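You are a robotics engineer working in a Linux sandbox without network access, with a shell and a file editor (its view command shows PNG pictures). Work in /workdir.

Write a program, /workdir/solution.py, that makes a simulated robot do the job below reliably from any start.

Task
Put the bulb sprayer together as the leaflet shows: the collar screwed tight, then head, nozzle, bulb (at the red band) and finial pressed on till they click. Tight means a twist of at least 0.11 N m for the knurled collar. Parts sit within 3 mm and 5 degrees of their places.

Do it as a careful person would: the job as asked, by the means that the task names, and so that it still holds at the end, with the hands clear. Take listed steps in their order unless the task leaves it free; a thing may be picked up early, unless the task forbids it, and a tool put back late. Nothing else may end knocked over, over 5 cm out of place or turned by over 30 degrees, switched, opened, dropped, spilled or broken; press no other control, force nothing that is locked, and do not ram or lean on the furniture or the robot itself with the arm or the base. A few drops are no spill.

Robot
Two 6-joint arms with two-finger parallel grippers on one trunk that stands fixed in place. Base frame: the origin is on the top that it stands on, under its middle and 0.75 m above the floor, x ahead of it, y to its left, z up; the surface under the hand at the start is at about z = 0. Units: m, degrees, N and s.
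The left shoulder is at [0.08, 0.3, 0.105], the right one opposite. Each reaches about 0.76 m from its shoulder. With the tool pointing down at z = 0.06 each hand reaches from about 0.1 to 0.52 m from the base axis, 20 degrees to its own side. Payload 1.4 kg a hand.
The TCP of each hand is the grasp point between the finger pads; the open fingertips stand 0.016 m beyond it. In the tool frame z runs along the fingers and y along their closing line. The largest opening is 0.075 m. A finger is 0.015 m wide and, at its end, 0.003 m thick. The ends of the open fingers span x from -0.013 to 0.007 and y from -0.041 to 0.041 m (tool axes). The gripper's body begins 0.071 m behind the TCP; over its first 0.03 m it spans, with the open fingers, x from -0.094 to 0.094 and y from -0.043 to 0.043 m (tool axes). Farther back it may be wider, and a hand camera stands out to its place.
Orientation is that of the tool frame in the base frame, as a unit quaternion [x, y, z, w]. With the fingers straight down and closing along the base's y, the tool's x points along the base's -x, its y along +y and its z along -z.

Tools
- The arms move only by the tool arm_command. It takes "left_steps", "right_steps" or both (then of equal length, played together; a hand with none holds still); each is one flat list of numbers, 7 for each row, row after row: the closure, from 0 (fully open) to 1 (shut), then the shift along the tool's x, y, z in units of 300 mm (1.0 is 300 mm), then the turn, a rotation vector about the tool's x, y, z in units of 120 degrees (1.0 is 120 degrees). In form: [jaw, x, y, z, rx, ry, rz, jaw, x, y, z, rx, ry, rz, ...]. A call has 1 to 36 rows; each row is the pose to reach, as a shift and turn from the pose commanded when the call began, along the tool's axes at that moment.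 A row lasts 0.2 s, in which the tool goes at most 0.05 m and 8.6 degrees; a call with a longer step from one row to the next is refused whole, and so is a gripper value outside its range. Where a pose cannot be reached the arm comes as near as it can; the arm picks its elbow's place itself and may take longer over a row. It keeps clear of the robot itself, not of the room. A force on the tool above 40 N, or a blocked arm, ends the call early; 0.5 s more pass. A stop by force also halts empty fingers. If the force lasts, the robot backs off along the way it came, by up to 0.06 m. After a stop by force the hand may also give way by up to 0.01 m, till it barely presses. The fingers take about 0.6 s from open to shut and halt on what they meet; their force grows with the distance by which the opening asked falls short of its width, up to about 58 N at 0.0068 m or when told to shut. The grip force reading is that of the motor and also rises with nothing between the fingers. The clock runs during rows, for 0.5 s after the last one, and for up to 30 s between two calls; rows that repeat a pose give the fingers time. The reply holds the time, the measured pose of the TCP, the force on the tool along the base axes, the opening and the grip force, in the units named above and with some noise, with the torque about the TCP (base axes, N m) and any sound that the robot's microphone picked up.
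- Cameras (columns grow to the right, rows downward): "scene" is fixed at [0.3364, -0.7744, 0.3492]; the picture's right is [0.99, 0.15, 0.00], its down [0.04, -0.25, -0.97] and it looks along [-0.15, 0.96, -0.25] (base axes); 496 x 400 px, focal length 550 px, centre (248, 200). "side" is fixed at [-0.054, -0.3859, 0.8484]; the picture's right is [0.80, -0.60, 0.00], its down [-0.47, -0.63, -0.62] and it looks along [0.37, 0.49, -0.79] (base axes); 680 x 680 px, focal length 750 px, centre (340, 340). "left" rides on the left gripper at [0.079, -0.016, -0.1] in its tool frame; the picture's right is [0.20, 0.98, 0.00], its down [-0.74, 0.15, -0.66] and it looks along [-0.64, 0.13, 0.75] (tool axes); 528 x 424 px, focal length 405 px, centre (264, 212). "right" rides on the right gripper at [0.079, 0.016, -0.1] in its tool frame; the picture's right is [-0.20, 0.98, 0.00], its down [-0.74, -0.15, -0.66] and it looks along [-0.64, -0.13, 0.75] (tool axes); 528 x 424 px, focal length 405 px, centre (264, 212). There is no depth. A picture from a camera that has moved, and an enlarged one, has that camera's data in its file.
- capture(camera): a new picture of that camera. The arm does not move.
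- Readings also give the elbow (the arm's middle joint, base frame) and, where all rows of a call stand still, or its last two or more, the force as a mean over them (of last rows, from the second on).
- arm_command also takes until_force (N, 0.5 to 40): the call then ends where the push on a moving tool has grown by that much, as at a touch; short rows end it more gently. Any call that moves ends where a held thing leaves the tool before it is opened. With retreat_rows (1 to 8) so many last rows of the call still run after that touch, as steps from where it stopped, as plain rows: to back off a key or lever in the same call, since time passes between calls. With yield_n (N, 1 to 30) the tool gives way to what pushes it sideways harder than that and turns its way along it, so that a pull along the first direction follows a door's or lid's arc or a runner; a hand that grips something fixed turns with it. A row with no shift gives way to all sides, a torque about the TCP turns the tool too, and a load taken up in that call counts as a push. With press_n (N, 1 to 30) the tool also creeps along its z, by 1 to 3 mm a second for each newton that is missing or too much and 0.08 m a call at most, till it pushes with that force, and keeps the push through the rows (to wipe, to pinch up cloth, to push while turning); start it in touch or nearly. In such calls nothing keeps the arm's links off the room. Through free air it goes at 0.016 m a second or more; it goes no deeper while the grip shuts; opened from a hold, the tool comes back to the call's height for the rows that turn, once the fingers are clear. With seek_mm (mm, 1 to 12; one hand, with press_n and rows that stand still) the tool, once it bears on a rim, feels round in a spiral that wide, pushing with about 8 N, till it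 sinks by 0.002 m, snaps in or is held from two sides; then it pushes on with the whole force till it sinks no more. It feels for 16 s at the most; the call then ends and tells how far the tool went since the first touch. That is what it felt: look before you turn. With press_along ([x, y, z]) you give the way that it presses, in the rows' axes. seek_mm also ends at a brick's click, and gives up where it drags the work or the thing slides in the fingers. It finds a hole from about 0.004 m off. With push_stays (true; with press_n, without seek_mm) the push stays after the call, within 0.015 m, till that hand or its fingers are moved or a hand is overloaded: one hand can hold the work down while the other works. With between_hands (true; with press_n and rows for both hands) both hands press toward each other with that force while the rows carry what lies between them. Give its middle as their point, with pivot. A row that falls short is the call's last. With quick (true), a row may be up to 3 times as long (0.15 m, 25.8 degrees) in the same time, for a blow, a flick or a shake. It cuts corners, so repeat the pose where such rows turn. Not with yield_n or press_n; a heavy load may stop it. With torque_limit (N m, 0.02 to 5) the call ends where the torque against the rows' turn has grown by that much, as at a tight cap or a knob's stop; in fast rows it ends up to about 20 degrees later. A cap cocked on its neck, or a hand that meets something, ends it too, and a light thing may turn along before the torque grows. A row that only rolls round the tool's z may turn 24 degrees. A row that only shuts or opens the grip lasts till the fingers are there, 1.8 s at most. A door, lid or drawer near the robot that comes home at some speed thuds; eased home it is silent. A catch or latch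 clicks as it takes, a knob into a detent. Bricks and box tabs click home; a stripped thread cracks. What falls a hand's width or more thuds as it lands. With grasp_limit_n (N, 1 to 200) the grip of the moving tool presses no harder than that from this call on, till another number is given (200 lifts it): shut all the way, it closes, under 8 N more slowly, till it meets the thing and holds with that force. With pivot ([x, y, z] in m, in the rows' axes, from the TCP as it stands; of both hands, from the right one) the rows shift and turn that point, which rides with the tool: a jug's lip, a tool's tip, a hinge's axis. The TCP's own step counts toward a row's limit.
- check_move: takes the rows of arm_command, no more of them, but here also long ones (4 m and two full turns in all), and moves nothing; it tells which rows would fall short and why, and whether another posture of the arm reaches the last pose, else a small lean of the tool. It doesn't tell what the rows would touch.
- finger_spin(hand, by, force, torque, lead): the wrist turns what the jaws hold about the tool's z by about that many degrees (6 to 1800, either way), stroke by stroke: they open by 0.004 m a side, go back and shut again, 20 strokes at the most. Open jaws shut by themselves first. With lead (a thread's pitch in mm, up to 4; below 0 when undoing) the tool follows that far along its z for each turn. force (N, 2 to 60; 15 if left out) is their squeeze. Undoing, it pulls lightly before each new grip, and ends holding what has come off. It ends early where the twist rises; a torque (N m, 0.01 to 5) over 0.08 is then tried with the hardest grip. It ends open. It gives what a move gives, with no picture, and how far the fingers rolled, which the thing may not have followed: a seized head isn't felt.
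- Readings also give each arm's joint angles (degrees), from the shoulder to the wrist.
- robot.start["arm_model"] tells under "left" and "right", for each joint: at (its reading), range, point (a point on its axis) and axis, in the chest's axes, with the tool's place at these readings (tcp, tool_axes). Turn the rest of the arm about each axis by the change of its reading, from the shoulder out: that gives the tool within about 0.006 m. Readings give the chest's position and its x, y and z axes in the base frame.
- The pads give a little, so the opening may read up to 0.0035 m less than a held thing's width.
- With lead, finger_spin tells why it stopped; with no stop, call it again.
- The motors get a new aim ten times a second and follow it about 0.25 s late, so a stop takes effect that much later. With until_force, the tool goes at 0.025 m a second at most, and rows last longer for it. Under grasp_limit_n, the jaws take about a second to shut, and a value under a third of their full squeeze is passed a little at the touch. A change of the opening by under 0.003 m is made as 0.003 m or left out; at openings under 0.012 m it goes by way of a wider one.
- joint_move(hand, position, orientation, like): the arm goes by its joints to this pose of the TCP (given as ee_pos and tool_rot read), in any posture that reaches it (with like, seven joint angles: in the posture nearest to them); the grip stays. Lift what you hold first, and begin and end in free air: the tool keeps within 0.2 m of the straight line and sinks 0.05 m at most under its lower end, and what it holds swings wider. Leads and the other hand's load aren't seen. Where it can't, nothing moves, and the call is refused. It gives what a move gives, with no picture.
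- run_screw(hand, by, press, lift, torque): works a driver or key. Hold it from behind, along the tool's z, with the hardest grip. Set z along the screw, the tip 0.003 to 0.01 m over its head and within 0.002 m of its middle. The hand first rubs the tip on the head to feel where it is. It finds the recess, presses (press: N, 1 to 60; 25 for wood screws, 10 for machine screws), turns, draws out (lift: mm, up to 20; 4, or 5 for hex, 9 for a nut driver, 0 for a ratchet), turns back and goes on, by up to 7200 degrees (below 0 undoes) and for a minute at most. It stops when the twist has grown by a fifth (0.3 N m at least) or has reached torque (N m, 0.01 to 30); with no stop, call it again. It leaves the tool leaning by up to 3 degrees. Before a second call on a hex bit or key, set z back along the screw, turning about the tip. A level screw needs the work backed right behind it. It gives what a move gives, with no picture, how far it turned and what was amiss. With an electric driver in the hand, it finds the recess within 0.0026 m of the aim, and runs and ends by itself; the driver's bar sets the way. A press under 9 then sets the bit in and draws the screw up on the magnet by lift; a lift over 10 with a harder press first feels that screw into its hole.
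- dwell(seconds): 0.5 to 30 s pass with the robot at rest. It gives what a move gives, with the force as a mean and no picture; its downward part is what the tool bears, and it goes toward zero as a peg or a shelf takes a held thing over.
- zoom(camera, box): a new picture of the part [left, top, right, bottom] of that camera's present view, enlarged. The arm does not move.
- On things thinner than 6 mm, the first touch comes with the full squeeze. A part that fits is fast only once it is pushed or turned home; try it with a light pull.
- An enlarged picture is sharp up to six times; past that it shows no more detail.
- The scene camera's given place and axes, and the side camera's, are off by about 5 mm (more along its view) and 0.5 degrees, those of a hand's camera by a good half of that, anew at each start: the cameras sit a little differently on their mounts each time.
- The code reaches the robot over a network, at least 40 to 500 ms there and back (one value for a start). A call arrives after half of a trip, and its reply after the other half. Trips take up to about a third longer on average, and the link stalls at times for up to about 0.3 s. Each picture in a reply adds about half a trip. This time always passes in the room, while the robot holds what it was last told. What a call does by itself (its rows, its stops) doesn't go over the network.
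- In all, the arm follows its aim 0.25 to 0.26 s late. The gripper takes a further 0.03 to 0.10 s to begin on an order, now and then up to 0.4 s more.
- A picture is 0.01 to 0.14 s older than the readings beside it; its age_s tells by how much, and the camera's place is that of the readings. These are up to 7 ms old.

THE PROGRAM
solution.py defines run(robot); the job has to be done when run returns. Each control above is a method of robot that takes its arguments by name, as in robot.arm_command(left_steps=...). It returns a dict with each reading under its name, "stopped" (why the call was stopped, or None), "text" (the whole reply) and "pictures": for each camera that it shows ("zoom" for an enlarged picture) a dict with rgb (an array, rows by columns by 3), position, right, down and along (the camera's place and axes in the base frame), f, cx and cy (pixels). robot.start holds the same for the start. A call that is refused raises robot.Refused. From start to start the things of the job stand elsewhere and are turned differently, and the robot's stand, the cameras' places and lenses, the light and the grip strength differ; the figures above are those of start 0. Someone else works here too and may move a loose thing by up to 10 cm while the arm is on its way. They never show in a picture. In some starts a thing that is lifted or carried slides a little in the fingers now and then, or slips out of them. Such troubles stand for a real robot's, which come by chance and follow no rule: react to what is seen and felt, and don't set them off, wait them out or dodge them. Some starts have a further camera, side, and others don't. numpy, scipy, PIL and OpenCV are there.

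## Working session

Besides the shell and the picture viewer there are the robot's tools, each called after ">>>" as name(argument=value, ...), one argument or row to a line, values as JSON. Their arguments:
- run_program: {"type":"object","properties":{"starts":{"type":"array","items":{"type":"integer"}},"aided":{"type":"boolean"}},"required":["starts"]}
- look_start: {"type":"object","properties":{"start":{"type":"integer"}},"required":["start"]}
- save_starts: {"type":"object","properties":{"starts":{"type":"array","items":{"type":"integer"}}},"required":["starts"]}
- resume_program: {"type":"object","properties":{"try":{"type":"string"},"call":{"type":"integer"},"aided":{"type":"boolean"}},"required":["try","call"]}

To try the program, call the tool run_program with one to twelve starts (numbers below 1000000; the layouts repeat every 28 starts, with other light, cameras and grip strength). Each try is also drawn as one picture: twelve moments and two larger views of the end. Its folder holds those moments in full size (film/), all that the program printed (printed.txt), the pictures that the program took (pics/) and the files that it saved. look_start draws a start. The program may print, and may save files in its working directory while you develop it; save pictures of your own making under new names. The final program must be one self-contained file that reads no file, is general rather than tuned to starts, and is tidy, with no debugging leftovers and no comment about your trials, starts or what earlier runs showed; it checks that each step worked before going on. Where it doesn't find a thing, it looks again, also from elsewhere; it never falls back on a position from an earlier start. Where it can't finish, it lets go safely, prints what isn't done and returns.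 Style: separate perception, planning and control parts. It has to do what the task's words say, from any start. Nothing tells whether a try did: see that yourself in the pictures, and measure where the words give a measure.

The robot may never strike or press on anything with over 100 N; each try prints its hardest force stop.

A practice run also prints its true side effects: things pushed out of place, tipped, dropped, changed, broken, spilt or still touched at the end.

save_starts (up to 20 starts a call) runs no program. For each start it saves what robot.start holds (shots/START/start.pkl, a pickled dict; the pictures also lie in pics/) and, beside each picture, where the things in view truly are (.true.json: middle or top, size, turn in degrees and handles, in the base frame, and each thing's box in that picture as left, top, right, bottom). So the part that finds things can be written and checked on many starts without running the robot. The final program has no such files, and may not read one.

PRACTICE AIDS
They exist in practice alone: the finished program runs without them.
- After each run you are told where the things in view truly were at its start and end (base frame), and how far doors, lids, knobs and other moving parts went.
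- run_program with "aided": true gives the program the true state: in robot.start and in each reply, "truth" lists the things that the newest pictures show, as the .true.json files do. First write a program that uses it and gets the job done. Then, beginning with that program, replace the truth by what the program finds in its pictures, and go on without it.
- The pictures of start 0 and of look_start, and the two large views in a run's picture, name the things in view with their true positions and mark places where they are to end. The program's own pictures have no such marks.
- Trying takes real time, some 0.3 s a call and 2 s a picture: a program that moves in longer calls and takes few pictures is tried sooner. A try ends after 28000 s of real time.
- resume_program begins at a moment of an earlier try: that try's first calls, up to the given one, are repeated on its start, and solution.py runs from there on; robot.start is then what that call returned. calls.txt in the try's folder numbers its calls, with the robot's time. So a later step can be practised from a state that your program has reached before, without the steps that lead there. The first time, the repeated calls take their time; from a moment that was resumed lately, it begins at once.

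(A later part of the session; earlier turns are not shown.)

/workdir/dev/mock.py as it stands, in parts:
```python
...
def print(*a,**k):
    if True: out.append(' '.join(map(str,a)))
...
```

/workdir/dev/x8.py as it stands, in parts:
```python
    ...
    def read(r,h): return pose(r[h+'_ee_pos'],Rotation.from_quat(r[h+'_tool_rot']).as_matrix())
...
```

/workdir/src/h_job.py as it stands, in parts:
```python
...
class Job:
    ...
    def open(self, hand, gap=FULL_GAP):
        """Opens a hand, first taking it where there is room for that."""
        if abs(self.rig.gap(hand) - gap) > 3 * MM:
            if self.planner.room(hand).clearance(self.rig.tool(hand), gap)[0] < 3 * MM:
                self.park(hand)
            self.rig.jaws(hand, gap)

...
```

>>> run_program(
  starts=[142,143,146,156,157,158,162,163,164,165,166,167],
)

```text
start 142: the program ran to its end; ended at 693 s after 412 calls; force stops 0; side effects: none; picture: runs/043_start142/film.png
truly, at the start (base frame, m): cut glass flacon middle [0.329, -0.016, 0.048], turned 141.0 degrees; fluted neck ring middle [0.163, 0.199, 0.014], turned -91.0 degrees; dip tube middle [0.308, 0.22, 0.052], turned -90.0 degrees; knurled collar middle [0.33, 0.136, 0.017], turned -45.0 degrees; spray head middle [0.161, -0.144, 0.017], turned -14.0 degrees; spray nozzle middle [0.218, -0.211, 0.023], turned 166.0 degrees; netted bulb middle [0.328, -0.184, 0.029], turned 92.0 degrees; enamel finial middle [0.126, 0.243, 0.013], turned -157.0 degrees; sprayer leaflet middle [0.525, -0.048, 0.133], turned -93.0 degrees; sprayer kit board middle [0.263, 0.0, 0.036], turned -90.0 degrees
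truly, at the end (base frame, m): cut glass flacon middle [0.247, 0.033, 0.048], turned 144.0 degrees; fluted neck ring middle [0.247, 0.032, 0.07], turned -132.0 degrees; dip tube middle [0.247, 0.033, 0.067], turned -115.0 degrees; knurled collar middle [0.247, 0.033, 0.084], turned 58.0 degrees; spray head middle [0.247, 0.033, 0.111], turned -148.0 degrees; spray nozzle middle [0.271, 0.047, 0.115], turned -57.0 degrees; netted bulb middle [0.202, 0.004, 0.115], turned 122.0 degrees; enamel finial middle [0.247, 0.033, 0.137], turned 53.0 degrees; sprayer leaflet middle [0.525, -0.048, 0.133], turned -93.0 degrees; sprayer kit board middle [0.263, 0.0, 0.036], turned -90.0 degrees
The sprayer is together.

start 143: the program ran to its end; ended at 864 s after 646 calls; force stops 0; side effects: none; picture: runs/043_start143/film.png
truly, at the start (base frame, m): cut glass flacon middle [0.248, 0.08, 0.048], turned 142.0 degrees; fluted neck ring middle [0.19, -0.05, 0.014], turned 25.0 degrees; dip tube middle [0.308, 0.27, 0.052], turned -90.0 degrees; knurled collar middle [0.319, 0.196, 0.017], turned 66.0 degrees; spray head middle [0.125, -0.118, 0.008], turned -79.0 degrees; spray nozzle middle [0.218, -0.161, 0.023], turned 166.0 degrees; netted bulb middle [0.328, -0.134, 0.029], turned 92.0 degrees; enamel finial middle [0.119, 0.285, 0.008], turned -169.0 degrees; sprayer leaflet middle [0.509, 0.087, 0.133], turned -92.0 degrees; sprayer kit board middle [0.263, 0.05, 0.036], turned -90.0 degrees
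truly, at the end (base frame, m): cut glass flacon middle [0.229, 0.027, 0.048], turned 121.0 degrees; fluted neck ring middle [0.229, 0.028, 0.07], turned 161.0 degrees; dip tube middle [0.229, 0.027, 0.067], turned -161.0 degrees; knurled collar middle [0.229, 0.027, 0.084], turned 47.0 degrees; spray head middle [0.229, 0.027, 0.111], turned -166.0 degrees; spray nozzle middle [0.256, 0.034, 0.115], turned -75.0 degrees; netted bulb middle [0.177, 0.015, 0.115], turned 104.0 degrees; enamel finial middle [0.228, 0.027, 0.137], turned -22.0 degrees; sprayer leaflet middle [0.509, 0.087, 0.133], turned -92.0 degrees; sprayer kit board middle [0.263, 0.05, 0.036], turned -90.0 degrees
Mishap: the bulb does not go on.
Mishap: no way to take the finial.
The sprayer is together.

start 146: the program ran to its end; ended at 857 s after 475 calls; force stops 0; side effects: none; picture: runs/043_start146/film.png
truly, at the start (base frame, m): cut glass flacon middle [0.325, 0.104, 0.048], turned -78.0 degrees; fluted neck ring middle [0.238, -0.05, 0.014], turned 133.0 degrees; dip tube middle [0.358, 0.27, 0.052], turned -90.0 degrees; knurled collar middle [0.411, 0.217, 0.017], turned 132.0 degrees; spray head middle [0.183, -0.051, 0.011], turned 93.0 degrees; spray nozzle middle [0.268, -0.161, 0.023], turned 166.0 degrees; netted bulb middle [0.378, -0.134, 0.029], turned 92.0 degrees; enamel finial middle [0.172, 0.294, 0.008], turned 54.0 degrees; sprayer leaflet middle [0.572, 0.131, 0.133], turned -92.0 degrees; sprayer kit board middle [0.313, 0.05, 0.036], turned -90.0 degrees
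truly, at the end (base frame, m): cut glass flacon middle [0.253, 0.023, 0.048], turned 154.0 degrees; fluted neck ring middle [0.253, 0.023, 0.07], turned -88.0 degrees; dip tube middle [0.253, 0.023, 0.067], turned 131.0 degrees; knurled collar middle [0.253, 0.023, 0.084], turned 92.0 degrees; spray head middle [0.253, 0.023, 0.111], turned -165.0 degrees; spray nozzle middle [0.28, 0.031, 0.115], turned -74.0 degrees; netted bulb middle [0.202, 0.009, 0.115], turned 105.0 degrees; enamel finial middle [0.253, 0.023, 0.137], turned -31.0 degrees; sprayer leaflet middle [0.572, 0.131, 0.133], turned -92.0 degrees; sprayer kit board middle [0.313, 0.05, 0.036], turned -90.0 degrees
The sprayer is together.

start 156: the program ran to its end; ended at 729 s after 403 calls; force stops 0; side effects: none; picture: runs/043_start156/film.png
truly, at the start (base frame, m): cut glass flacon middle [0.308, 0.085, 0.048], turned 61.0 degrees; fluted neck ring middle [0.265, 0.339, 0.011], turned 143.0 degrees; dip tube middle [0.358, 0.27, 0.052], turned -90.0 degrees; knurled collar middle [0.407, 0.171, 0.017], turned 7.0 degrees; spray head middle [0.169, -0.094, 0.008], turned 10.0 degrees; spray nozzle middle [0.268, -0.161, 0.023], turned 166.0 degrees; netted bulb middle [0.378, -0.134, 0.029], turned 92.0 degrees; enamel finial middle [0.184, 0.229, 0.009], turned 126.0 degrees; sprayer kit board middle [0.313, 0.05, 0.036], turned -90.0 degrees; sprayer leaflet middle [0.586, -0.008, 0.133], turned -103.0 degrees
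truly, at the end (base frame, m): cut glass flacon middle [0.23, 0.02, 0.048], turned 63.0 degrees; fluted neck ring middle [0.23, 0.019, 0.07], turned -94.0 degrees; dip tube middle [0.23, 0.02, 0.067], turned -118.0 degrees; knurled collar middle [0.23, 0.02, 0.084], turned -23.0 degrees; spray head middle [0.23, 0.02, 0.111], turned -149.0 degrees; spray nozzle middle [0.254, 0.034, 0.115], turned -59.0 degrees; netted bulb middle [0.184, -0.008, 0.115], turned 121.0 degrees; enamel finial middle [0.23, 0.02, 0.137], turned 143.0 degrees; sprayer kit board middle [0.313, 0.05, 0.036], turned -90.0 degrees; sprayer leaflet middle [0.586, -0.008, 0.133], turned -103.0 degrees
Mishap: the finial is not where it was.
The sprayer is together.

start 157: the program ran to its end; ended at 786 s after 375 calls; force stops 0; side effects: none; picture: runs/043_start157/film.png
truly, at the start (base frame, m): cut glass flacon middle [0.272, 0.067, 0.048], turned -164.0 degrees; fluted neck ring middle [0.244, 0.214, 0.014], turned -54.0 degrees; dip tube middle [0.358, 0.27, 0.052], turned -90.0 degrees; knurled collar middle [0.405, 0.186, 0.017], turned -155.0 degrees; spray head middle [0.2, -0.068, 0.017], turned 23.0 degrees; netted bulb middle [0.378, -0.134, 0.029], turned 91.0 degrees; enamel finial middle [0.167, 0.239, 0.008], turned 140.0 degrees; sprayer leaflet middle [0.587, 0.089, 0.133], turned -80.0 degrees; sprayer kit board middle [0.313, 0.05, 0.036], turned -90.0 degrees; fan kit board middle [0.266, 0.084, -0.18], turned -90.0 degrees
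truly, at the end (base frame, m): cut glass flacon middle [0.227, 0.017, 0.048], turned -167.0 degrees; fluted neck ring middle [0.227, 0.016, 0.07], turned -60.0 degrees; dip tube middle [0.228, 0.016, 0.067], turned 172.0 degrees; knurled collar middle [0.227, 0.017, 0.084], turned -52.0 degrees; spray head middle [0.227, 0.017, 0.111], turned -152.0 degrees; spray nozzle middle [0.252, 0.03, 0.115], turned -62.0 degrees; netted bulb middle [0.181, -0.008, 0.115], turned 118.0 degrees; enamel finial middle [0.227, 0.017, 0.137], turned 66.0 degrees; sprayer kit board middle [0.313, 0.05, 0.036], turned -90.0 degrees; sprayer leaflet middle [0.587, 0.089, 0.133], turned -80.0 degrees
Mishap: the left hand stopped on its way: stopped in row 6 (left hand): the held thing left the tool; the commanded pose is now the measured one.
The sprayer is together.

start 158: the program ran to its end; ended at 671 s after 360 calls; force stops 0; side effects: none; picture: runs/043_start158/film.png
truly, at the start (base frame, m): cut glass flacon middle [0.265, -0.063, 0.048], turned 107.0 degrees; fluted neck ring middle [0.257, 0.275, 0.011], turned -154.0 degrees; dip tube middle [0.288, 0.208, 0.052], turned -87.0 degrees; knurled collar middle [0.356, 0.121, 0.017], turned -17.0 degrees; spray head middle [0.188, -0.168, 0.017], turned -17.0 degrees; spray nozzle middle [0.223, -0.227, 0.023], turned 170.0 degrees; netted bulb middle [0.331, -0.193, 0.029], turned 95.0 degrees; enamel finial middle [0.246, 0.208, 0.017], turned 110.0 degrees; sprayer leaflet middle [0.528, 0.077, 0.133], turned -92.0 degrees; sprayer kit board middle [0.256, -0.014, 0.036], turned -87.0 degrees
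truly, at the end (base frame, m): cut glass flacon middle [0.232, 0.014, 0.048], turned 111.0 degrees; fluted neck ring middle [0.233, 0.015, 0.07], turned 146.0 degrees; dip tube middle [0.233, 0.014, 0.067], turned -116.0 degrees; knurled collar middle [0.232, 0.014, 0.084], turned 160.0 degrees; spray head middle [0.232, 0.014, 0.111], turned -148.0 degrees; spray nozzle middle [0.256, 0.029, 0.115], turned -58.0 degrees; netted bulb middle [0.187, -0.013, 0.115], turned 121.0 degrees; enamel finial middle [0.232, 0.014, 0.137], turned -65.0 degrees; sprayer leaflet middle [0.528, 0.077, 0.133], turned -92.0 degrees; sprayer kit board middle [0.256, -0.014, 0.036], turned -87.0 degrees
The sprayer is together.

start 162: the program ran to its end; ended at 820 s after 402 calls; force stops 0; side effects: none; picture: runs/043_start162/film.png
truly, at the start (base frame, m): cut glass flacon middle [0.223, -0.014, 0.048], turned -170.0 degrees; fluted neck ring middle [0.009, 0.091, 0.005], turned 111.0 degrees; dip tube middle [0.308, 0.22, 0.052], turned -90.0 degrees; knurled collar middle [0.318, 0.13, 0.017], turned -90.0 degrees; spray head middle [0.144, -0.133, 0.014], turned -82.0 degrees; spray nozzle middle [0.218, -0.211, 0.023], turned 167.0 degrees; netted bulb middle [0.328, -0.184, 0.029], turned 92.0 degrees; enamel finial middle [0.275, 0.248, 0.017], turned 64.0 degrees; sprayer leaflet middle [0.514, -0.094, 0.133], turned -85.0 degrees; sprayer kit board middle [0.263, 0.0, 0.036], turned -90.0 degrees
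truly, at the end (base frame, m): cut glass flacon middle [0.241, 0.03, 0.048], turned -167.0 degrees; fluted neck ring middle [0.241, 0.03, 0.07], turned 24.0 degrees; dip tube middle [0.241, 0.03, 0.067], turned -141.0 degrees; knurled collar middle [0.241, 0.03, 0.084], turned 128.0 degrees; spray head middle [0.241, 0.03, 0.111], turned -147.0 degrees; spray nozzle middle [0.265, 0.046, 0.115], turned -57.0 degrees; netted bulb middle [0.197, 0.002, 0.115], turned 123.0 degrees; enamel finial middle [0.241, 0.03, 0.137], turned 153.0 degrees; sprayer leaflet middle [0.514, -0.094, 0.133], turned -85.0 degrees; sprayer kit board middle [0.263, 0.0, 0.036], turned -90.0 degrees
The sprayer is together.

start 163: the program ran to its end; ended at 871 s after 440 calls; force stops 0; side effects: none; picture: runs/043_start163/film.png
truly, at the start (base frame, m): cut glass flacon middle [0.326, 0.037, 0.048], turned -172.0 degrees; fluted neck ring middle [0.191, 0.183, 0.014], turned -44.0 degrees; dip tube middle [0.3, 0.24, 0.052], turned -88.0 degrees; knurled collar middle [0.362, 0.191, 0.017], turned -68.0 degrees; spray head middle [0.255, -0.107, 0.017], turned 41.0 degrees; spray nozzle middle [0.227, -0.194, 0.023], turned 168.0 degrees; netted bulb middle [0.336, -0.162, 0.029], turned 95.0 degrees; enamel finial middle [0.195, 0.276, 0.017], turned 93.0 degrees; sprayer leaflet middle [0.527, -0.033, 0.133], turned -86.0 degrees; sprayer kit board middle [0.264, 0.019, 0.036], turned -88.0 degrees
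truly, at the end (base frame, m): cut glass flacon middle [0.22, 0.016, 0.048], turned -168.0 degrees; fluted neck ring middle [0.221, 0.017, 0.07], turned -93.0 degrees; dip tube middle [0.221, 0.016, 0.067], turned -143.0 degrees; knurled collar middle [0.22, 0.016, 0.084], turned -143.0 degrees; spray head middle [0.22, 0.016, 0.111], turned -149.0 degrees; spray nozzle middle [0.245, 0.031, 0.115], turned -60.0 degrees; netted bulb middle [0.175, -0.011, 0.115], turned 121.0 degrees; enamel finial middle [0.22, 0.016, 0.137], turned -67.0 degrees; sprayer leaflet middle [0.527, -0.033, 0.133], turned -86.0 degrees; sprayer kit board middle [0.263, 0.019, 0.036], turned -88.0 degrees
Mishap: the ring is not where it was.
Mishap: the right hand stopped on its way: stopped in row 18 (right hand): the held thing left the tool; the commanded pose is now the measured one.
Mishap: the right hand stopped on its way: stopped in row 5 (right hand): the held thing left the tool; the commanded pose is now the measured one.
The sprayer is together.

start 164: the program ran to its end; ended at 672 s after 418 calls; force stops 0; side effects: none; picture: runs/043_start164/film.png
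truly, at the start (base frame, m): cut glass flacon middle [0.199, -0.007, 0.048], turned -62.0 degrees; fluted neck ring middle [0.266, 0.134, 0.014], turned -113.0 degrees; dip tube middle [0.308, 0.22, 0.052], turned -90.0 degrees; knurled collar middle [0.318, 0.13, 0.017], turned -90.0 degrees; spray head middle [0.155, -0.137, 0.017], turned -78.0 degrees; spray nozzle middle [0.218, -0.211, 0.023], turned 167.0 degrees; netted bulb middle [0.328, -0.184, 0.029], turned 91.0 degrees; enamel finial middle [0.294, 0.18, 0.017], turned -148.0 degrees; sprayer leaflet middle [0.544, 0.035, 0.133], turned -89.0 degrees; sprayer kit board middle [0.263, 0.0, 0.036], turned -90.0 degrees
truly, at the end (base frame, m): cut glass flacon middle [0.253, 0.009, 0.048], turned -65.0 degrees; fluted neck ring middle [0.253, 0.01, 0.07], turned 87.0 degrees; dip tube middle [0.252, 0.009, 0.067], turned -136.0 degrees; knurled collar middle [0.253, 0.009, 0.084], turned -82.0 degrees; spray head middle [0.253, 0.009, 0.111], turned -150.0 degrees; spray nozzle middle [0.277, 0.023, 0.115], turned -60.0 degrees; netted bulb middle [0.207, -0.017, 0.115], turned 120.0 degrees; enamel finial middle [0.253, 0.009, 0.137], turned -15.0 degrees; sprayer leaflet middle [0.544, 0.035, 0.133], turned -89.0 degrees; sprayer kit board middle [0.263, 0.0, 0.036], turned -90.0 degrees
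The sprayer is together.

start 165: the program ran to its end; ended at 619 s after 355 calls; force stops 0; side effects: none; picture: runs/043_start165/film.png
truly, at the start (base frame, m): cut glass flacon middle [0.302, -0.041, 0.048], turned 82.0 degrees; fluted neck ring middle [0.181, 0.123, 0.014], turned -15.0 degrees; dip tube middle [0.308, 0.22, 0.052], turned -90.0 degrees; knurled collar middle [0.315, 0.152, 0.017], turned 12.0 degrees; spray head middle [0.19, -0.052, 0.017], turned -92.0 degrees; spray nozzle middle [0.218, -0.211, 0.023], turned 166.0 degrees; netted bulb middle [0.328, -0.184, 0.029], turned 92.0 degrees; enamel finial middle [0.121, 0.181, 0.008], turned -47.0 degrees; sprayer leaflet middle [0.538, -0.025, 0.133], turned -86.0 degrees; sprayer kit board middle [0.263, 0.0, 0.036], turned -90.0 degrees
truly, at the end (base frame, m): cut glass flacon middle [0.22, 0.019, 0.048], turned 65.0 degrees; fluted neck ring middle [0.22, 0.019, 0.07], turned -99.0 degrees; dip tube middle [0.22, 0.019, 0.067], turned -168.0 degrees; knurled collar middle [0.22, 0.019, 0.084], turned 8.0 degrees; spray head middle [0.22, 0.019, 0.111], turned -163.0 degrees; spray nozzle middle [0.247, 0.027, 0.115], turned -73.0 degrees; netted bulb middle [0.169, 0.004, 0.115], turned 107.0 degrees; enamel finial middle [0.22, 0.019, 0.137], turned -43.0 degrees; sprayer leaflet middle [0.538, -0.025, 0.133], turned -86.0 degrees; sprayer kit board middle [0.263, 0.0, 0.036], turned -90.0 degrees
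The sprayer is together.

start 166: the program ran to its end; ended at 661 s after 370 calls; force stops 0; side effects: none; picture: runs/043_start166/film.png
truly, at the start (base frame, m): cut glass flacon middle [0.25, 0.07, 0.048], turned -14.0 degrees; fluted neck ring middle [0.145, 0.11, 0.012], turned 0.0 degrees; dip tube middle [0.308, 0.22, 0.052], turned -89.0 degrees; knurled collar middle [0.324, 0.147, 0.017], turned 136.0 degrees; spray head middle [0.129, -0.106, 0.008], turned -156.0 degrees; spray nozzle middle [0.224, -0.213, 0.023], turned 167.0 degrees; netted bulb middle [0.334, -0.183, 0.029], turned 93.0 degrees; enamel finial middle [0.27, 0.242, 0.017], turned -109.0 degrees; sprayer leaflet middle [0.534, 0.086, 0.133], turned -97.0 degrees; sprayer kit board middle [0.266, -0.001, 0.036], turned -89.0 degrees
truly, at the end (base frame, m): cut glass flacon middle [0.226, 0.021, 0.048], turned -30.0 degrees; fluted neck ring middle [0.226, 0.02, 0.07], turned 94.0 degrees; dip tube middle [0.225, 0.021, 0.067], turned -167.0 degrees; knurled collar middle [0.226, 0.021, 0.084], turned 98.0 degrees; spray head middle [0.226, 0.021, 0.111], turned -162.0 degrees; spray nozzle middle [0.252, 0.029, 0.115], turned -72.0 degrees; netted bulb middle [0.175, 0.004, 0.115], turned 108.0 degrees; enamel finial middle [0.226, 0.021, 0.137], turned 148.0 degrees; sprayer leaflet middle [0.534, 0.086, 0.133], turned -97.0 degrees; sprayer kit board middle [0.266, -0.001, 0.036], turned -89.0 degrees
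The sprayer is together.

start 167: the program ran to its end; ended at 723 s after 455 calls; force stops 0; side effects: none; picture: runs/043_start167/film.png
truly, at the start (base frame, m): cut glass flacon middle [0.298, 0.1, 0.048], turned -54.0 degrees; fluted neck ring middle [0.192, -0.089, 0.012], turned -27.0 degrees; dip tube middle [0.358, 0.27, 0.052], turned -90.0 degrees; knurled collar middle [0.365, 0.222, 0.017], turned 128.0 degrees; spray head middle [0.285, -0.06, 0.017], turned -19.0 degrees; spray nozzle middle [0.268, -0.161, 0.023], turned 166.0 degrees; netted bulb middle [0.378, -0.134, 0.029], turned 92.0 degrees; enamel finial middle [0.17, 0.283, 0.008], turned 144.0 degrees; sprayer kit board middle [0.313, 0.05, 0.036], turned -90.0 degrees; sprayer leaflet middle [0.572, 0.026, 0.133], turned -85.0 degrees
truly, at the end (base frame, m): cut glass flacon middle [0.227, 0.015, 0.048], turned -47.0 degrees; fluted neck ring middle [0.227, 0.015, 0.07], turned 42.0 degrees; dip tube middle [0.228, 0.015, 0.067], turned -119.0 degrees; knurled collar middle [0.227, 0.015, 0.084], turned -77.0 degrees; spray head middle [0.227, 0.015, 0.111], turned -149.0 degrees; spray nozzle middle [0.251, 0.03, 0.115], turned -59.0 degrees; netted bulb middle [0.182, -0.012, 0.115], turned 121.0 degrees; enamel finial middle [0.227, 0.015, 0.137], turned 164.0 degrees; sprayer kit board middle [0.313, 0.05, 0.036], turned -90.0 degrees; sprayer leaflet middle [0.572, 0.026, 0.133], turned -85.0 degrees
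Mishap: the nozzle does not go on.
The sprayer is together.
```

```bash
cd /workdir; cp -r src tmp/src_b043; for d in runs/043_*; do echo "$d snaps $(grep -c 'heard.*snap' $d/log.txt) $(grep checkpoint $d/log.txt | tail -1) | $(grep '  turned' $d/log.txt | awk '{printf "%s%s ", $2, substr($3,1,1); s+=$2} END{print "=" s}')"; done; grep -E "^(MISHAP|Traceback|.*Error)|leant|pop|thud|crack" runs/043_*/log.txt | grep -v mishap | cut -c1-250; grep -h "heard" runs/04[23]_*/log.txt | sed 's/.*heard/heard/' | cut -c1-60 | sort | uniq -c | sort -rn | head
```

```text
runs/043_start142 snaps 4 == checkpoint fitfinial call 410 real 1011s | 218F 218F 217F 35T 4T =692
runs/043_start143 snaps 4 == checkpoint fitfinial call 644 real 1368s | 218F 211F 210F 49T 12T =700
runs/043_start146 snaps 4 == checkpoint fitfinial call 473 real 1122s | 218F 217F 151T 52F 56T 4T =698
runs/043_start156 snaps 4 == checkpoint fitfinial call 401 real 1014s | 218F 218F 218F 39T 10T =703
runs/043_start157 snaps 4 == checkpoint fitfinial call 373 real 1063s | 218F 218F 218F 39T 6T =699
runs/043_start158 snaps 4 == checkpoint fitfinial call 358 real 994s | 219F 219F 218F 24T 7T =687
runs/043_start162 snaps 4 == checkpoint fitfinial call 400 real 1081s | 219F 218F 218F 30T 12T =697
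runs/043_start163 snaps 4 == checkpoint fitfinial call 438 real 1111s | 210F 210F 210F 59T 2T =691
runs/043_start164 snaps 4 == checkpoint fitfinial call 416 real 1041s | 219F 219F 128T 52F 89T 5T =712
runs/043_start165 snaps 4 == checkpoint fitfinial call 353 real 920s | 218F 218F 217F 30T 5T =688
runs/043_start166 snaps 4 == checkpoint fitfinial call 368 real 1010s | 218F 218F 218F 31T 11T =696
runs/043_start167 snaps 4 == checkpoint fitfinial call 453 real 1129s | 218F 217F 174T 52F 31T 8T =700
runs/043_start143/log.txt:MISHAP #414 Failed('the bulb does not go on') | put_on:2224 < fit:2234 < f:2483
runs/043_start143/log.txt:MISHAP #522 Failed('no way to take the finial') | shove:2097 < fetch:2114 < fit:2232 < f:2483
runs/043_start156/log.txt:MISHAP #346 Lost('the finial is not where it was') | recheck:2015 < take:2045 < _:2480 < <lambda>:2451 < fetch:2116 < fit:2232
runs/043_start157/log.txt:MISHAP #49 Failed('the left hand stopped on its way: stopped in row 6 (left hand): the held thing left the tool; the commanded pose is now the measured one') | travel:1906 < go:1895 < lay:2075 < place_flacon:2136 < fit:2229 
runs/043_start163/log.txt:MISHAP #54 Lost('the ring is not where it was') | recheck:2015 < take:2045 < _:2480 < <lambda>:2451 < fetch:2116 < fit:2232
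runs/043_start163/log.txt:MISHAP #206 Failed('the right hand stopped on its way: stopped in row 18 (right hand): the held thing left the tool; the commanded pose is now the measured one') | travel:1906 < go:1895 < present:2151 < fit:2233 < f:2483
runs/043_start163/log.txt:MISHAP #232 Failed('the right hand stopped on its way: stopped in row 5 (right hand): the held thing left the tool; the commanded pose is now the measured one') | travel:1906 < go:1895 < present:2151 < fit:2233 < f:2483
runs/043_start167/log.txt:MISHAP #324 Failed('the nozzle does not go on') | put_on:2224 < fit:2234 < f:2483
     96 heard: snap
```

```bash
cd /workdir; sed -n '/checkpoint fitnozzle/,/checkpoint fitbulb/p' runs/043_start143/log.txt | grep -v "cand \|check " | cut -c1-250; echo =========; sed -n '/checkpoint fithead/,/checkpoint fitnozzle/p' runs/043_start167/log.txt | grep -v "cand \|check " | cut -c1-250
```

```text
== checkpoint fitnozzle call 342 real 775s
   cpu 78
  fit138 flacon d[-6.  -5.9  0.2] a1.2 s0.61 c0.86; views
  steer 0.7/1.1
  shut left 27.2 #349
take bulb right lean 90  #353
  fit139 bulb d[ 0.2 -0.5  0. ] a0.5 s0.71 c0.96; views
  steer 1.3/2.2 1.1/-0.2
  shut right 20.7 #362
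  steer
  shut right 20.7 #364
  steer 0.5/1.5 0.7/1.4 0.7/0.1
  shut right 9.2 #369
take flacon left lean -61  #369
  fit140 flacon d[-1.4 -0.5  0.1] a0.7 s0.63 c0.93; views
  steer 0.8/2.2 0.5/0.3
  shut left 11.6 #379
  pair382 x3 bulb d[ 0.9 -0.5  0.2] a1.3 s0.72 c0.87; flacon d[-0.9  1.2  0.1] a0.3 s0.83 c0.96;  off bulb [ 0.7 -3.6 12.8] angle 2.2
  steer 1.5/-0.6 0.1/-1.0
  pair386 x3 bulb d[-0.4 -0.5  0.3] a0.9 s0.86 c0.96; flacon d[ 0.4 -0.6  0.3] a0.3 s0.83 c0.96;  off bulb [-0.1  0.3 10.3] angle 0.5
   #387 598s arm_command {'until_force': 8} r F[-6.6 -3.   0. ] T[0.0, -0.05, -0.08] gap11.2  
  pair389 x4 bulb d[ 0.  -0.3  0. ] a0.3 s0.74 c0.93; flacon d[1.5 0.2 0.8] a1.2 s0.83 c0.97;  off bulb [-0.4  1.3  6.6] angle 2.5
  pair391 x4 bulb d[-0.   0.2  0. ] a0.1 s0.79 c0.93; flacon d[-0.2  0.2 -0.1] a0.4 s0.82 c0.96;  off bulb [-0.2  1.2  6.5] angle 2.8
  steer 0.6/-0.9 0.4/-0.1
  pair395 x4 bulb d[0.2 0.1 0.1] a0.4 s0.78 c0.93; flacon d[-1.9  0.7 -0.2] a0.3 s0.81 c0.95;  off bulb [ 0.4 -0.6  7.6] angle 1.0
  steer 0.5/1.7
  pair398 x3 bulb d[-0.2  0.  -0.1] a0.6 s0.80 c0.94; flacon d[-0.4  0.1  0.1] a0.2 s0.85 c0.97;  off bulb [-0.6  0.  11.1] angle 0.2
   #399 609s arm_command {'until_force': 8} r F[ 4.1  0.9 -0.3] T[0.01, 0.11, 0.05] gap11.2 STOP stopped in row 3 (right hand): the force on the tool changed by as much as was asked; the 
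  pair401 x3 bulb d[-0.   0.   0.1] a0.2 s0.80 c0.91; flacon d[ 0.6 -0.5  0.3] a0.3 s0.84 c0.96;  off bulb [-1.6  0.6  7.8] angle 1.6
  pair403 x4 bulb d[-0.1 -0.2  0.1] a0.2 s0.78 c0.92; flacon d[-0.2 -0.2  0.1] a0.1 s0.85 c0.96;  off bulb [-1.5  0.6  7.7] angle 1.7
  steer 0.3/2.6 0.3/1.4
  pair407 x4 bulb d[-0.2 -0.3  0.2] a0.1 s0.84 c0.95; flacon d[-0.3 -0.2 -0.3] a0.1 s0.85 c0.97;  off bulb [ 0.8 -0.  11.8] angle 0.6
  steer 0.5/-0.8 0.3/-0.6
  pair411 x4 bulb d[-0.  -0.1  0. ] a0.0 s0.84 c0.91; flacon d[ 0.3 -0.3  0.2] a0.2 s0.83 c0.97;  off bulb [-0.1  0.6 10.2] angle 0.3
   #412 621s arm_command {'until_force': 8} r F[ 3.4  1.  -0.1] T[-0.04, 0.07, 0.03] gap11.2 STOP stopped in row 3 (right hand): the force on the tool changed by as much as was asked; the 
  pair414 x4 bulb d[ 0.1 -0.  -0.1] a0.4 s0.78 c0.93; flacon d[0.2 0.2 0. ] a0.1 s0.79 c0.96;  off bulb [-0.8  1.   7.7] angle 1.2
MISHAP #414 Failed('the bulb does not go on') | put_on:2224 < fit:2234 < f:2483
== checkpoint mishap414 call 414 real 977s
   #416 625s arm_command {'until_force': 8} r F[4.6 0.9 0.2] T[0.02, 0.04, 0.07] gap11.2  
take flacon left lean -61  #418
  fit181 flacon d[2.2 0.5 0.2] a0.3 s0.61 c0.92; views
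  steer 1.9/1.9 1.0/0.7
  shut left 11.6 #428
  pair431 x4 bulb d[ 0.7  0.8 -0.7] a0.8 s0.85 c0.88; flacon d[-1.3  0.5 -0.1] a0.5 s0.83 c0.95;  off bulb [-2.3 -1.4 14.8] angle 0.8
  steer 1.3/0.3 1.3/0.3 0.3/-0.2
  pair436 x4 bulb d[-0.5 -0.5  0.4] a1.1 s0.84 c0.94; flacon d[ 0.6 -1.2  0.4] a0.2 s0.88 c0.96;  off bulb [-0.1  1.2 11.2] angle 1.2
  steer 1.5/2.1 0.1/1.1
  pair440 x4 bulb d[-0.2 -0.2  0.2] a0.1 s0.88 c0.91; flacon d[ 0.3 -0.3  0.2] a0.1 s0.84 c0.97;  off bulb [ 0.   0.2 12. ] angle 0.4
   #441 661s arm_command {'until_force': 8} r F[-6.9 -2.  -0.2] T[-0.01, -0.09, -0.12] gap11.2  
  pair443 x4 bulb d[ 0.3  0.3 -0.4] a0.4 s0.76 c0.94; flacon d[ 0.6  0.2 -0.3] a0.4 s0.87 c0.95;  off bulb [-0.4  0.1  1.2] angle 0.9
   #449 672s arm_command {} l F[16.8  7.2  0.7] T[0.02, 0.01, 0.07] gap11.6 r F[-12.9  -3.2   4.7] T[-0.2, 0.1, 0.18] gap11.2  heard: snap
    push to 30 : 2N 0.8/1.5, 12N 1.7/1.2, 15N 3.1/1.7, 13N 3.3/2.0, 14N 3.7/2.6, 14N 4.9/1.9, -4N 1.6/1.5
== checkpoint fitbulb call 452 real 1092s
=========
== checkpoint fithead call 228 real 533s
   cpu 42
take nozzle right lean -90  #232
  fit070 nozzle d[-0.8 -1.2  0.1] a0.4 s0.82 c0.94; views
  steer 0.2/2.4 0.9/0.2
  shut right 20.6 #241
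  steer 0.5/3.7 0.3/2.3 0.2/1.3 0.8/0.4
  shut right 11.3 #247
take flacon left lean -18  #247
  fit071 flacon d[3.4 0.5 0. ] a1.1 s0.55 c0.94; views
  steer 0.4/1.5 0.1/0.1
  shut left 13.4 #256
  pair259 x3 nozzle d[-0.1 -0.4  0.2] a0.5 s0.97 c0.64; flacon d[-1.7 -2.1 -0. ] a0.7 s0.78 c0.94;  off nozzle [ 0.8  0.2 19.1] angle 1.3
  steer 0.2/7.2 0.4/5.1 1.0/1.6 0.7/1.4 1.0/-0.1 1.1/-0.3 3.0/0.2
  pair268 x3 nozzle d[-0.  -0.2  0.1] a0.1 s0.97 c0.62; flacon d[-1.   0.4  0.5] a0.5 s0.76 c0.94;  off nozzle [ 2.6  0.8 11.1] angle 0.4
  steer 0.6/0.1 0.6/-0.1 0.4/0.2
  pair273 x3 nozzle d[-0. -0.  0.] a0.0 s0.95 c0.60; flacon d[ 0.6 -0.3 -0.2] a0.2 s0.74 c0.95;  off nozzle [ 0.2 -0.2 10.3] angle 0.1
   #274 466s arm_command {'until_force': 8} r F[3.7 0.2 0.6] T[0.08, -0.01, -0.03] gap11.3 STOP stopped in row 3 (right hand): the force on the tool changed by as much as was asked; the 
  pair276 x3 nozzle d[-0.  -0.3  0.2] a0.2 s0.98 c0.57; flacon d[-0.4 -0.2  0.1] a0.2 s0.73 c0.95;  off nozzle [1.3 0.1 9.1] angle 0.1
  pair278 x4 nozzle d[ 0.  0. -0.] a0.1 s0.97 c0.57; flacon d[ 0.2  0.1 -0. ] a0.2 s0.74 c0.95;  off nozzle [1.2 0.1 8.9] angle 0.3
  steer 0.5/2.8 1.2/1.2 0.8/-0.2 0.7/-0.0 0.5/-0.1 2.1/0.3 1.1/0.0 1.4/0.1
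  pair288 x3 nozzle d[-0.   0.1 -0.1] a0.1 s0.97 c0.60; flacon d[ 0.4 -0.3  0.4] a0.2 s0.76 c0.96;  off nozzle [-1.9 -0.7 10.4] angle 0.3
  steer 0.6/-0.2 1.1/-0.4 0.6/0.1 0.7/0.1 0.4/0.0
  pair295 x4 nozzle d[ 0.  -0.1  0.1] a0.2 s0.95 c0.59; flacon d[ 0.2  0.  -0.5] a0.0 s0.76 c0.95;  off nozzle [ 0.9  0.3 10.3] angle 0.2
  steer 1.6/-0.7 0.2/0.3
  pair299 x3 nozzle d[ 0.  0. -0.] a0.1 s0.95 c0.59; flacon d[-0.1 -0.2  0.2] a0.1 s0.74 c0.95;  off nozzle [-0.1  0.2 10.9] angle 0.4
   #300 488s arm_command {'until_force': 8} r F[-4.3 -0.1 -1. ] T[0.06, 0.02, -0.01] gap11.3 STOP stopped in row 2 (right hand): the force on the tool changed by as much as was asked; the 
  pair302 x3 nozzle d[ 0.  -0.   0.1] a0.2 s0.95 c0.60; flacon d[-0.8  0.3 -0. ] a0.2 s0.77 c0.95;  off nozzle [ 1.2  0.2 10.6] angle 0.8
  pair304 x3 nozzle d[-0. -0.  0.] a0.1 s0.91 c0.59; flacon d[ 0.  -0.1  0. ] a0.1 s0.74 c0.94;  off nozzle [ 1.2  0.2 10.5] angle 0.8
  steer 0.9/0.3 0.7/0.1 0.8/0.2 0.2/-0.5
  pair310 x4 nozzle d[-0.  -0.2  0.1] a0.1 s0.95 c0.58; flacon d[-0.1  0.2 -0.1] a0.1 s0.74 c0.94;  off nozzle [0.3 0.7 9.8] angle 0.2
  steer 0.7/-0.4 1.2/-0.3 0.5/-0.3
  pair315 x4 nozzle d[ 0.  0. -0.] a0.1 s0.96 c0.58; flacon d[-0.   0.1  0.5] a0.0 s0.75 c0.95;  off nozzle [-0.6 -0.4 10.2] angle 0.3
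  steer 0.6/0.5 0.6/0.4 1.3/-0.4 0.4/-0.2
  pair321 x4 nozzle d[ 0.   0.2 -0.1] a0.0 s0.96 c0.59; flacon d[ 0.2  0.1 -0.2] a0.1 s0.74 c0.94;  off nozzle [-0.3 -0.1 10.2] angle 0.2
   #322 507s arm_command {'until_force': 8} r F[-5.2 -1.   0.8] T[0.05, 0.0, 0.0] gap11.3 STOP stopped in row 2 (right hand): the force on the tool changed by as much as was asked; the 
  pair324 x4 nozzle d[ 0.  -0.2  0.1] a0.1 s0.95 c0.57; flacon d[-0.2 -0.2 -0.3] a0.1 s0.73 c0.94;  off nozzle [1.2 0.1 9.7] angle 0.4
MISHAP #324 Failed('the nozzle does not go on') | put_on:2224 < fit:2234 < f:2483
== checkpoint mishap324 call 324 real 744s
   #326 511s arm_command {'until_force': 8} r F[-6.2 -0.4  0. ] T[0.01, 0.02, 0.02] gap11.3  
take flacon left lean -18  #328
  fit120 flacon d[2.2 2.7 0. ] a0.3 s0.49 c0.94; views
  steer 0.1/2.3 0.2/1.0 0.2/-1.2 0.7/-0.5
  shut left 13.4 #340
  pair343 x3 nozzle d[-0.   0.7 -0.4] a0.1 s0.95 c0.63; flacon d[-1.  -1.5  0.3] a0.9 s0.78 c0.95;  off nozzle [-2.8  0.3 15.4] angle 0.7
  steer 2.7/3.2 0.6/0.6 0.3/-0.1
  pair348 x3 nozzle d[ 0.  -0.2  0.1] a0.1 s0.93 c0.61; flacon d[-0.5  0.1  0.6] a0.2 s0.76 c0.94;  off nozzle [-0.3  0.3 10.6] angle 0.3
   #349 542s arm_command {'until_force': 8} r F[9.2 3.1 1.4] T[-0.12, -0.11, -0.05] gap11.3  
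  pair351 x3 nozzle d[-0.  -0.1  0. ] a0.1 s0.95 c0.53; flacon d[-1.6 -0.7 -0.4] a0.4 s0.75 c0.94;  off nozzle [0.2 0.1 6.5] angle 1.9
   #356 551s arm_command {} l F[-11.2  -8.1   2.5] T[-0.07, 0.13, -0.02] gap13.4 r F[ 9.   5.4 -0.5] T[-0.07, -0.08, -0.07] gap11.3  heard: snap
    push to 30 : 10N 1.4/0.5, 10N 1.7/1.0, 8N 3.0/1.2, 10N 3.5/1.4, 12N 6.6/1.6, -2N 5.9/1.0
== checkpoint fitnozzle call 359 real 847s
```

```bash
cd /workdir; cat src/[a-z]_*.py > tmp/plain.py; python3 - <<'E'
import ast,collections,re
s=open('/workdir/tmp/plain.py').read(); t=ast.parse(s)
used=collections.Counter()
for n in ast.walk(t):
    if isinstance(n,ast.Name) and isinstance(n.ctx,ast.Load): used[n.id]+=1
    if isinstance(n,ast.Attribute) and isinstance(n.ctx,ast.Load): used[n.attr]+=1
for n in ast.walk(t):
    if isinstance(n,(ast.FunctionDef,ast.ClassDef)) and not used[n.name] and not n.name.startswith('__'): print('unused def',n.name)
    if isinstance(n,ast.Name) and isinstance(n.ctx,ast.Store) and not used[n.id] and n.id!='_': print('unused name',n.id,n.lineno)
    if isinstance(n,ast.Attribute) and isinstance(n.ctx,ast.Store) and not used[n.attr]: print('unused attr',n.attr,n.lineno)
    if isinstance(n,ast.FunctionDef):
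        loads={m.id for m in ast.walk(n) if isinstance(m,ast.Name) and isinstance(m.ctx,ast.Load)}
        for a in n.args.args:
            if a.arg not in loads and a.arg!='self': print('unused arg',n.name,a.arg)
        for m in ast.walk(n):
            if isinstance(m,ast.Name) and isinstance(m.ctx,ast.Store) and m.id not in loads and m.id!='_': print('unused local',n.name,m.id)
for n in ast.walk(t):
    if isinstance(n,(ast.FunctionDef,ast.ClassDef)) and not ast.get_docstring(n) and len(n.body)>3 and not n.name.startswith('__'): print('no doc',n.name,n.lineno)
E
grep -n "#" tmp/plain.py | grep -v "====\|# ----" | cut -c1-170; grep -n "print(\|open(" tmp/plain.py | grep -v "self.open\|def open"
```

```text
unused def rod
unused def on_level
unused local __init__ values
unused local __init__ values
unused local place_flacon name
no doc pose 74
no doc Job 1878
no doc attempt 708
no doc _cameras 889
no doc _fit 1042
no doc call 1714
no doc take 2037
no doc lay 2072
no doc fit 2226
no doc residuals 918
no doc grow 1310
40:# Geometry and kinematics
117:# The shoulder could go further back, but the upper arm would then sweep what is behind the robot.
193:# Models of the parts and of the gripper
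312:# Every part has its axis along z and is put on in the direction -z. The head's red band is at +x.
336:# How far each part's axis leans when it rests on a flat top, the likeliest way first.
366:# The tube's stand and the two cradles, as boxes (mm) from the middle of the board's top.
372:# Where the parts in the stand and the cradles lie, from the same point.
376:# Where each part sits when it is on, in the flacon's frame, and how far it travels on the way there.
383:# One finger's outline as its camera sees it (mm, tool axes; y counts from the pad outward).
424:# What has to stay free round each of those balls, as the links' corners stand out of them.
437:# Perception
456:# How far a camera may be off: the one whose arm is the measure for the moment, and any other.
808:    # Joint offsets, sag for each N m, play, shift and tilt of the arm's base, and shift and turn of the camera.
1065:# Planning
1224:# Where the other hand holds the sprayer against a sideways push: in line with it, on the head's far side.
1664:# Control
1862:# The job
1870:# How near to its seat a part has to be held before it may be let go to drop there; the others are pressed till they click.
1874:# A plan or a fit that has no solution counts as a mishap too.
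2329:                print(f"Mishap: {failure}.")
2341:                print(f"Mishap while withdrawing: {failure}.")
2355:            print("Not done: " + ", ".join(title for title, *_ in STEPS[done:]) + ".")
2358:        print("The sprayer is together.")
```

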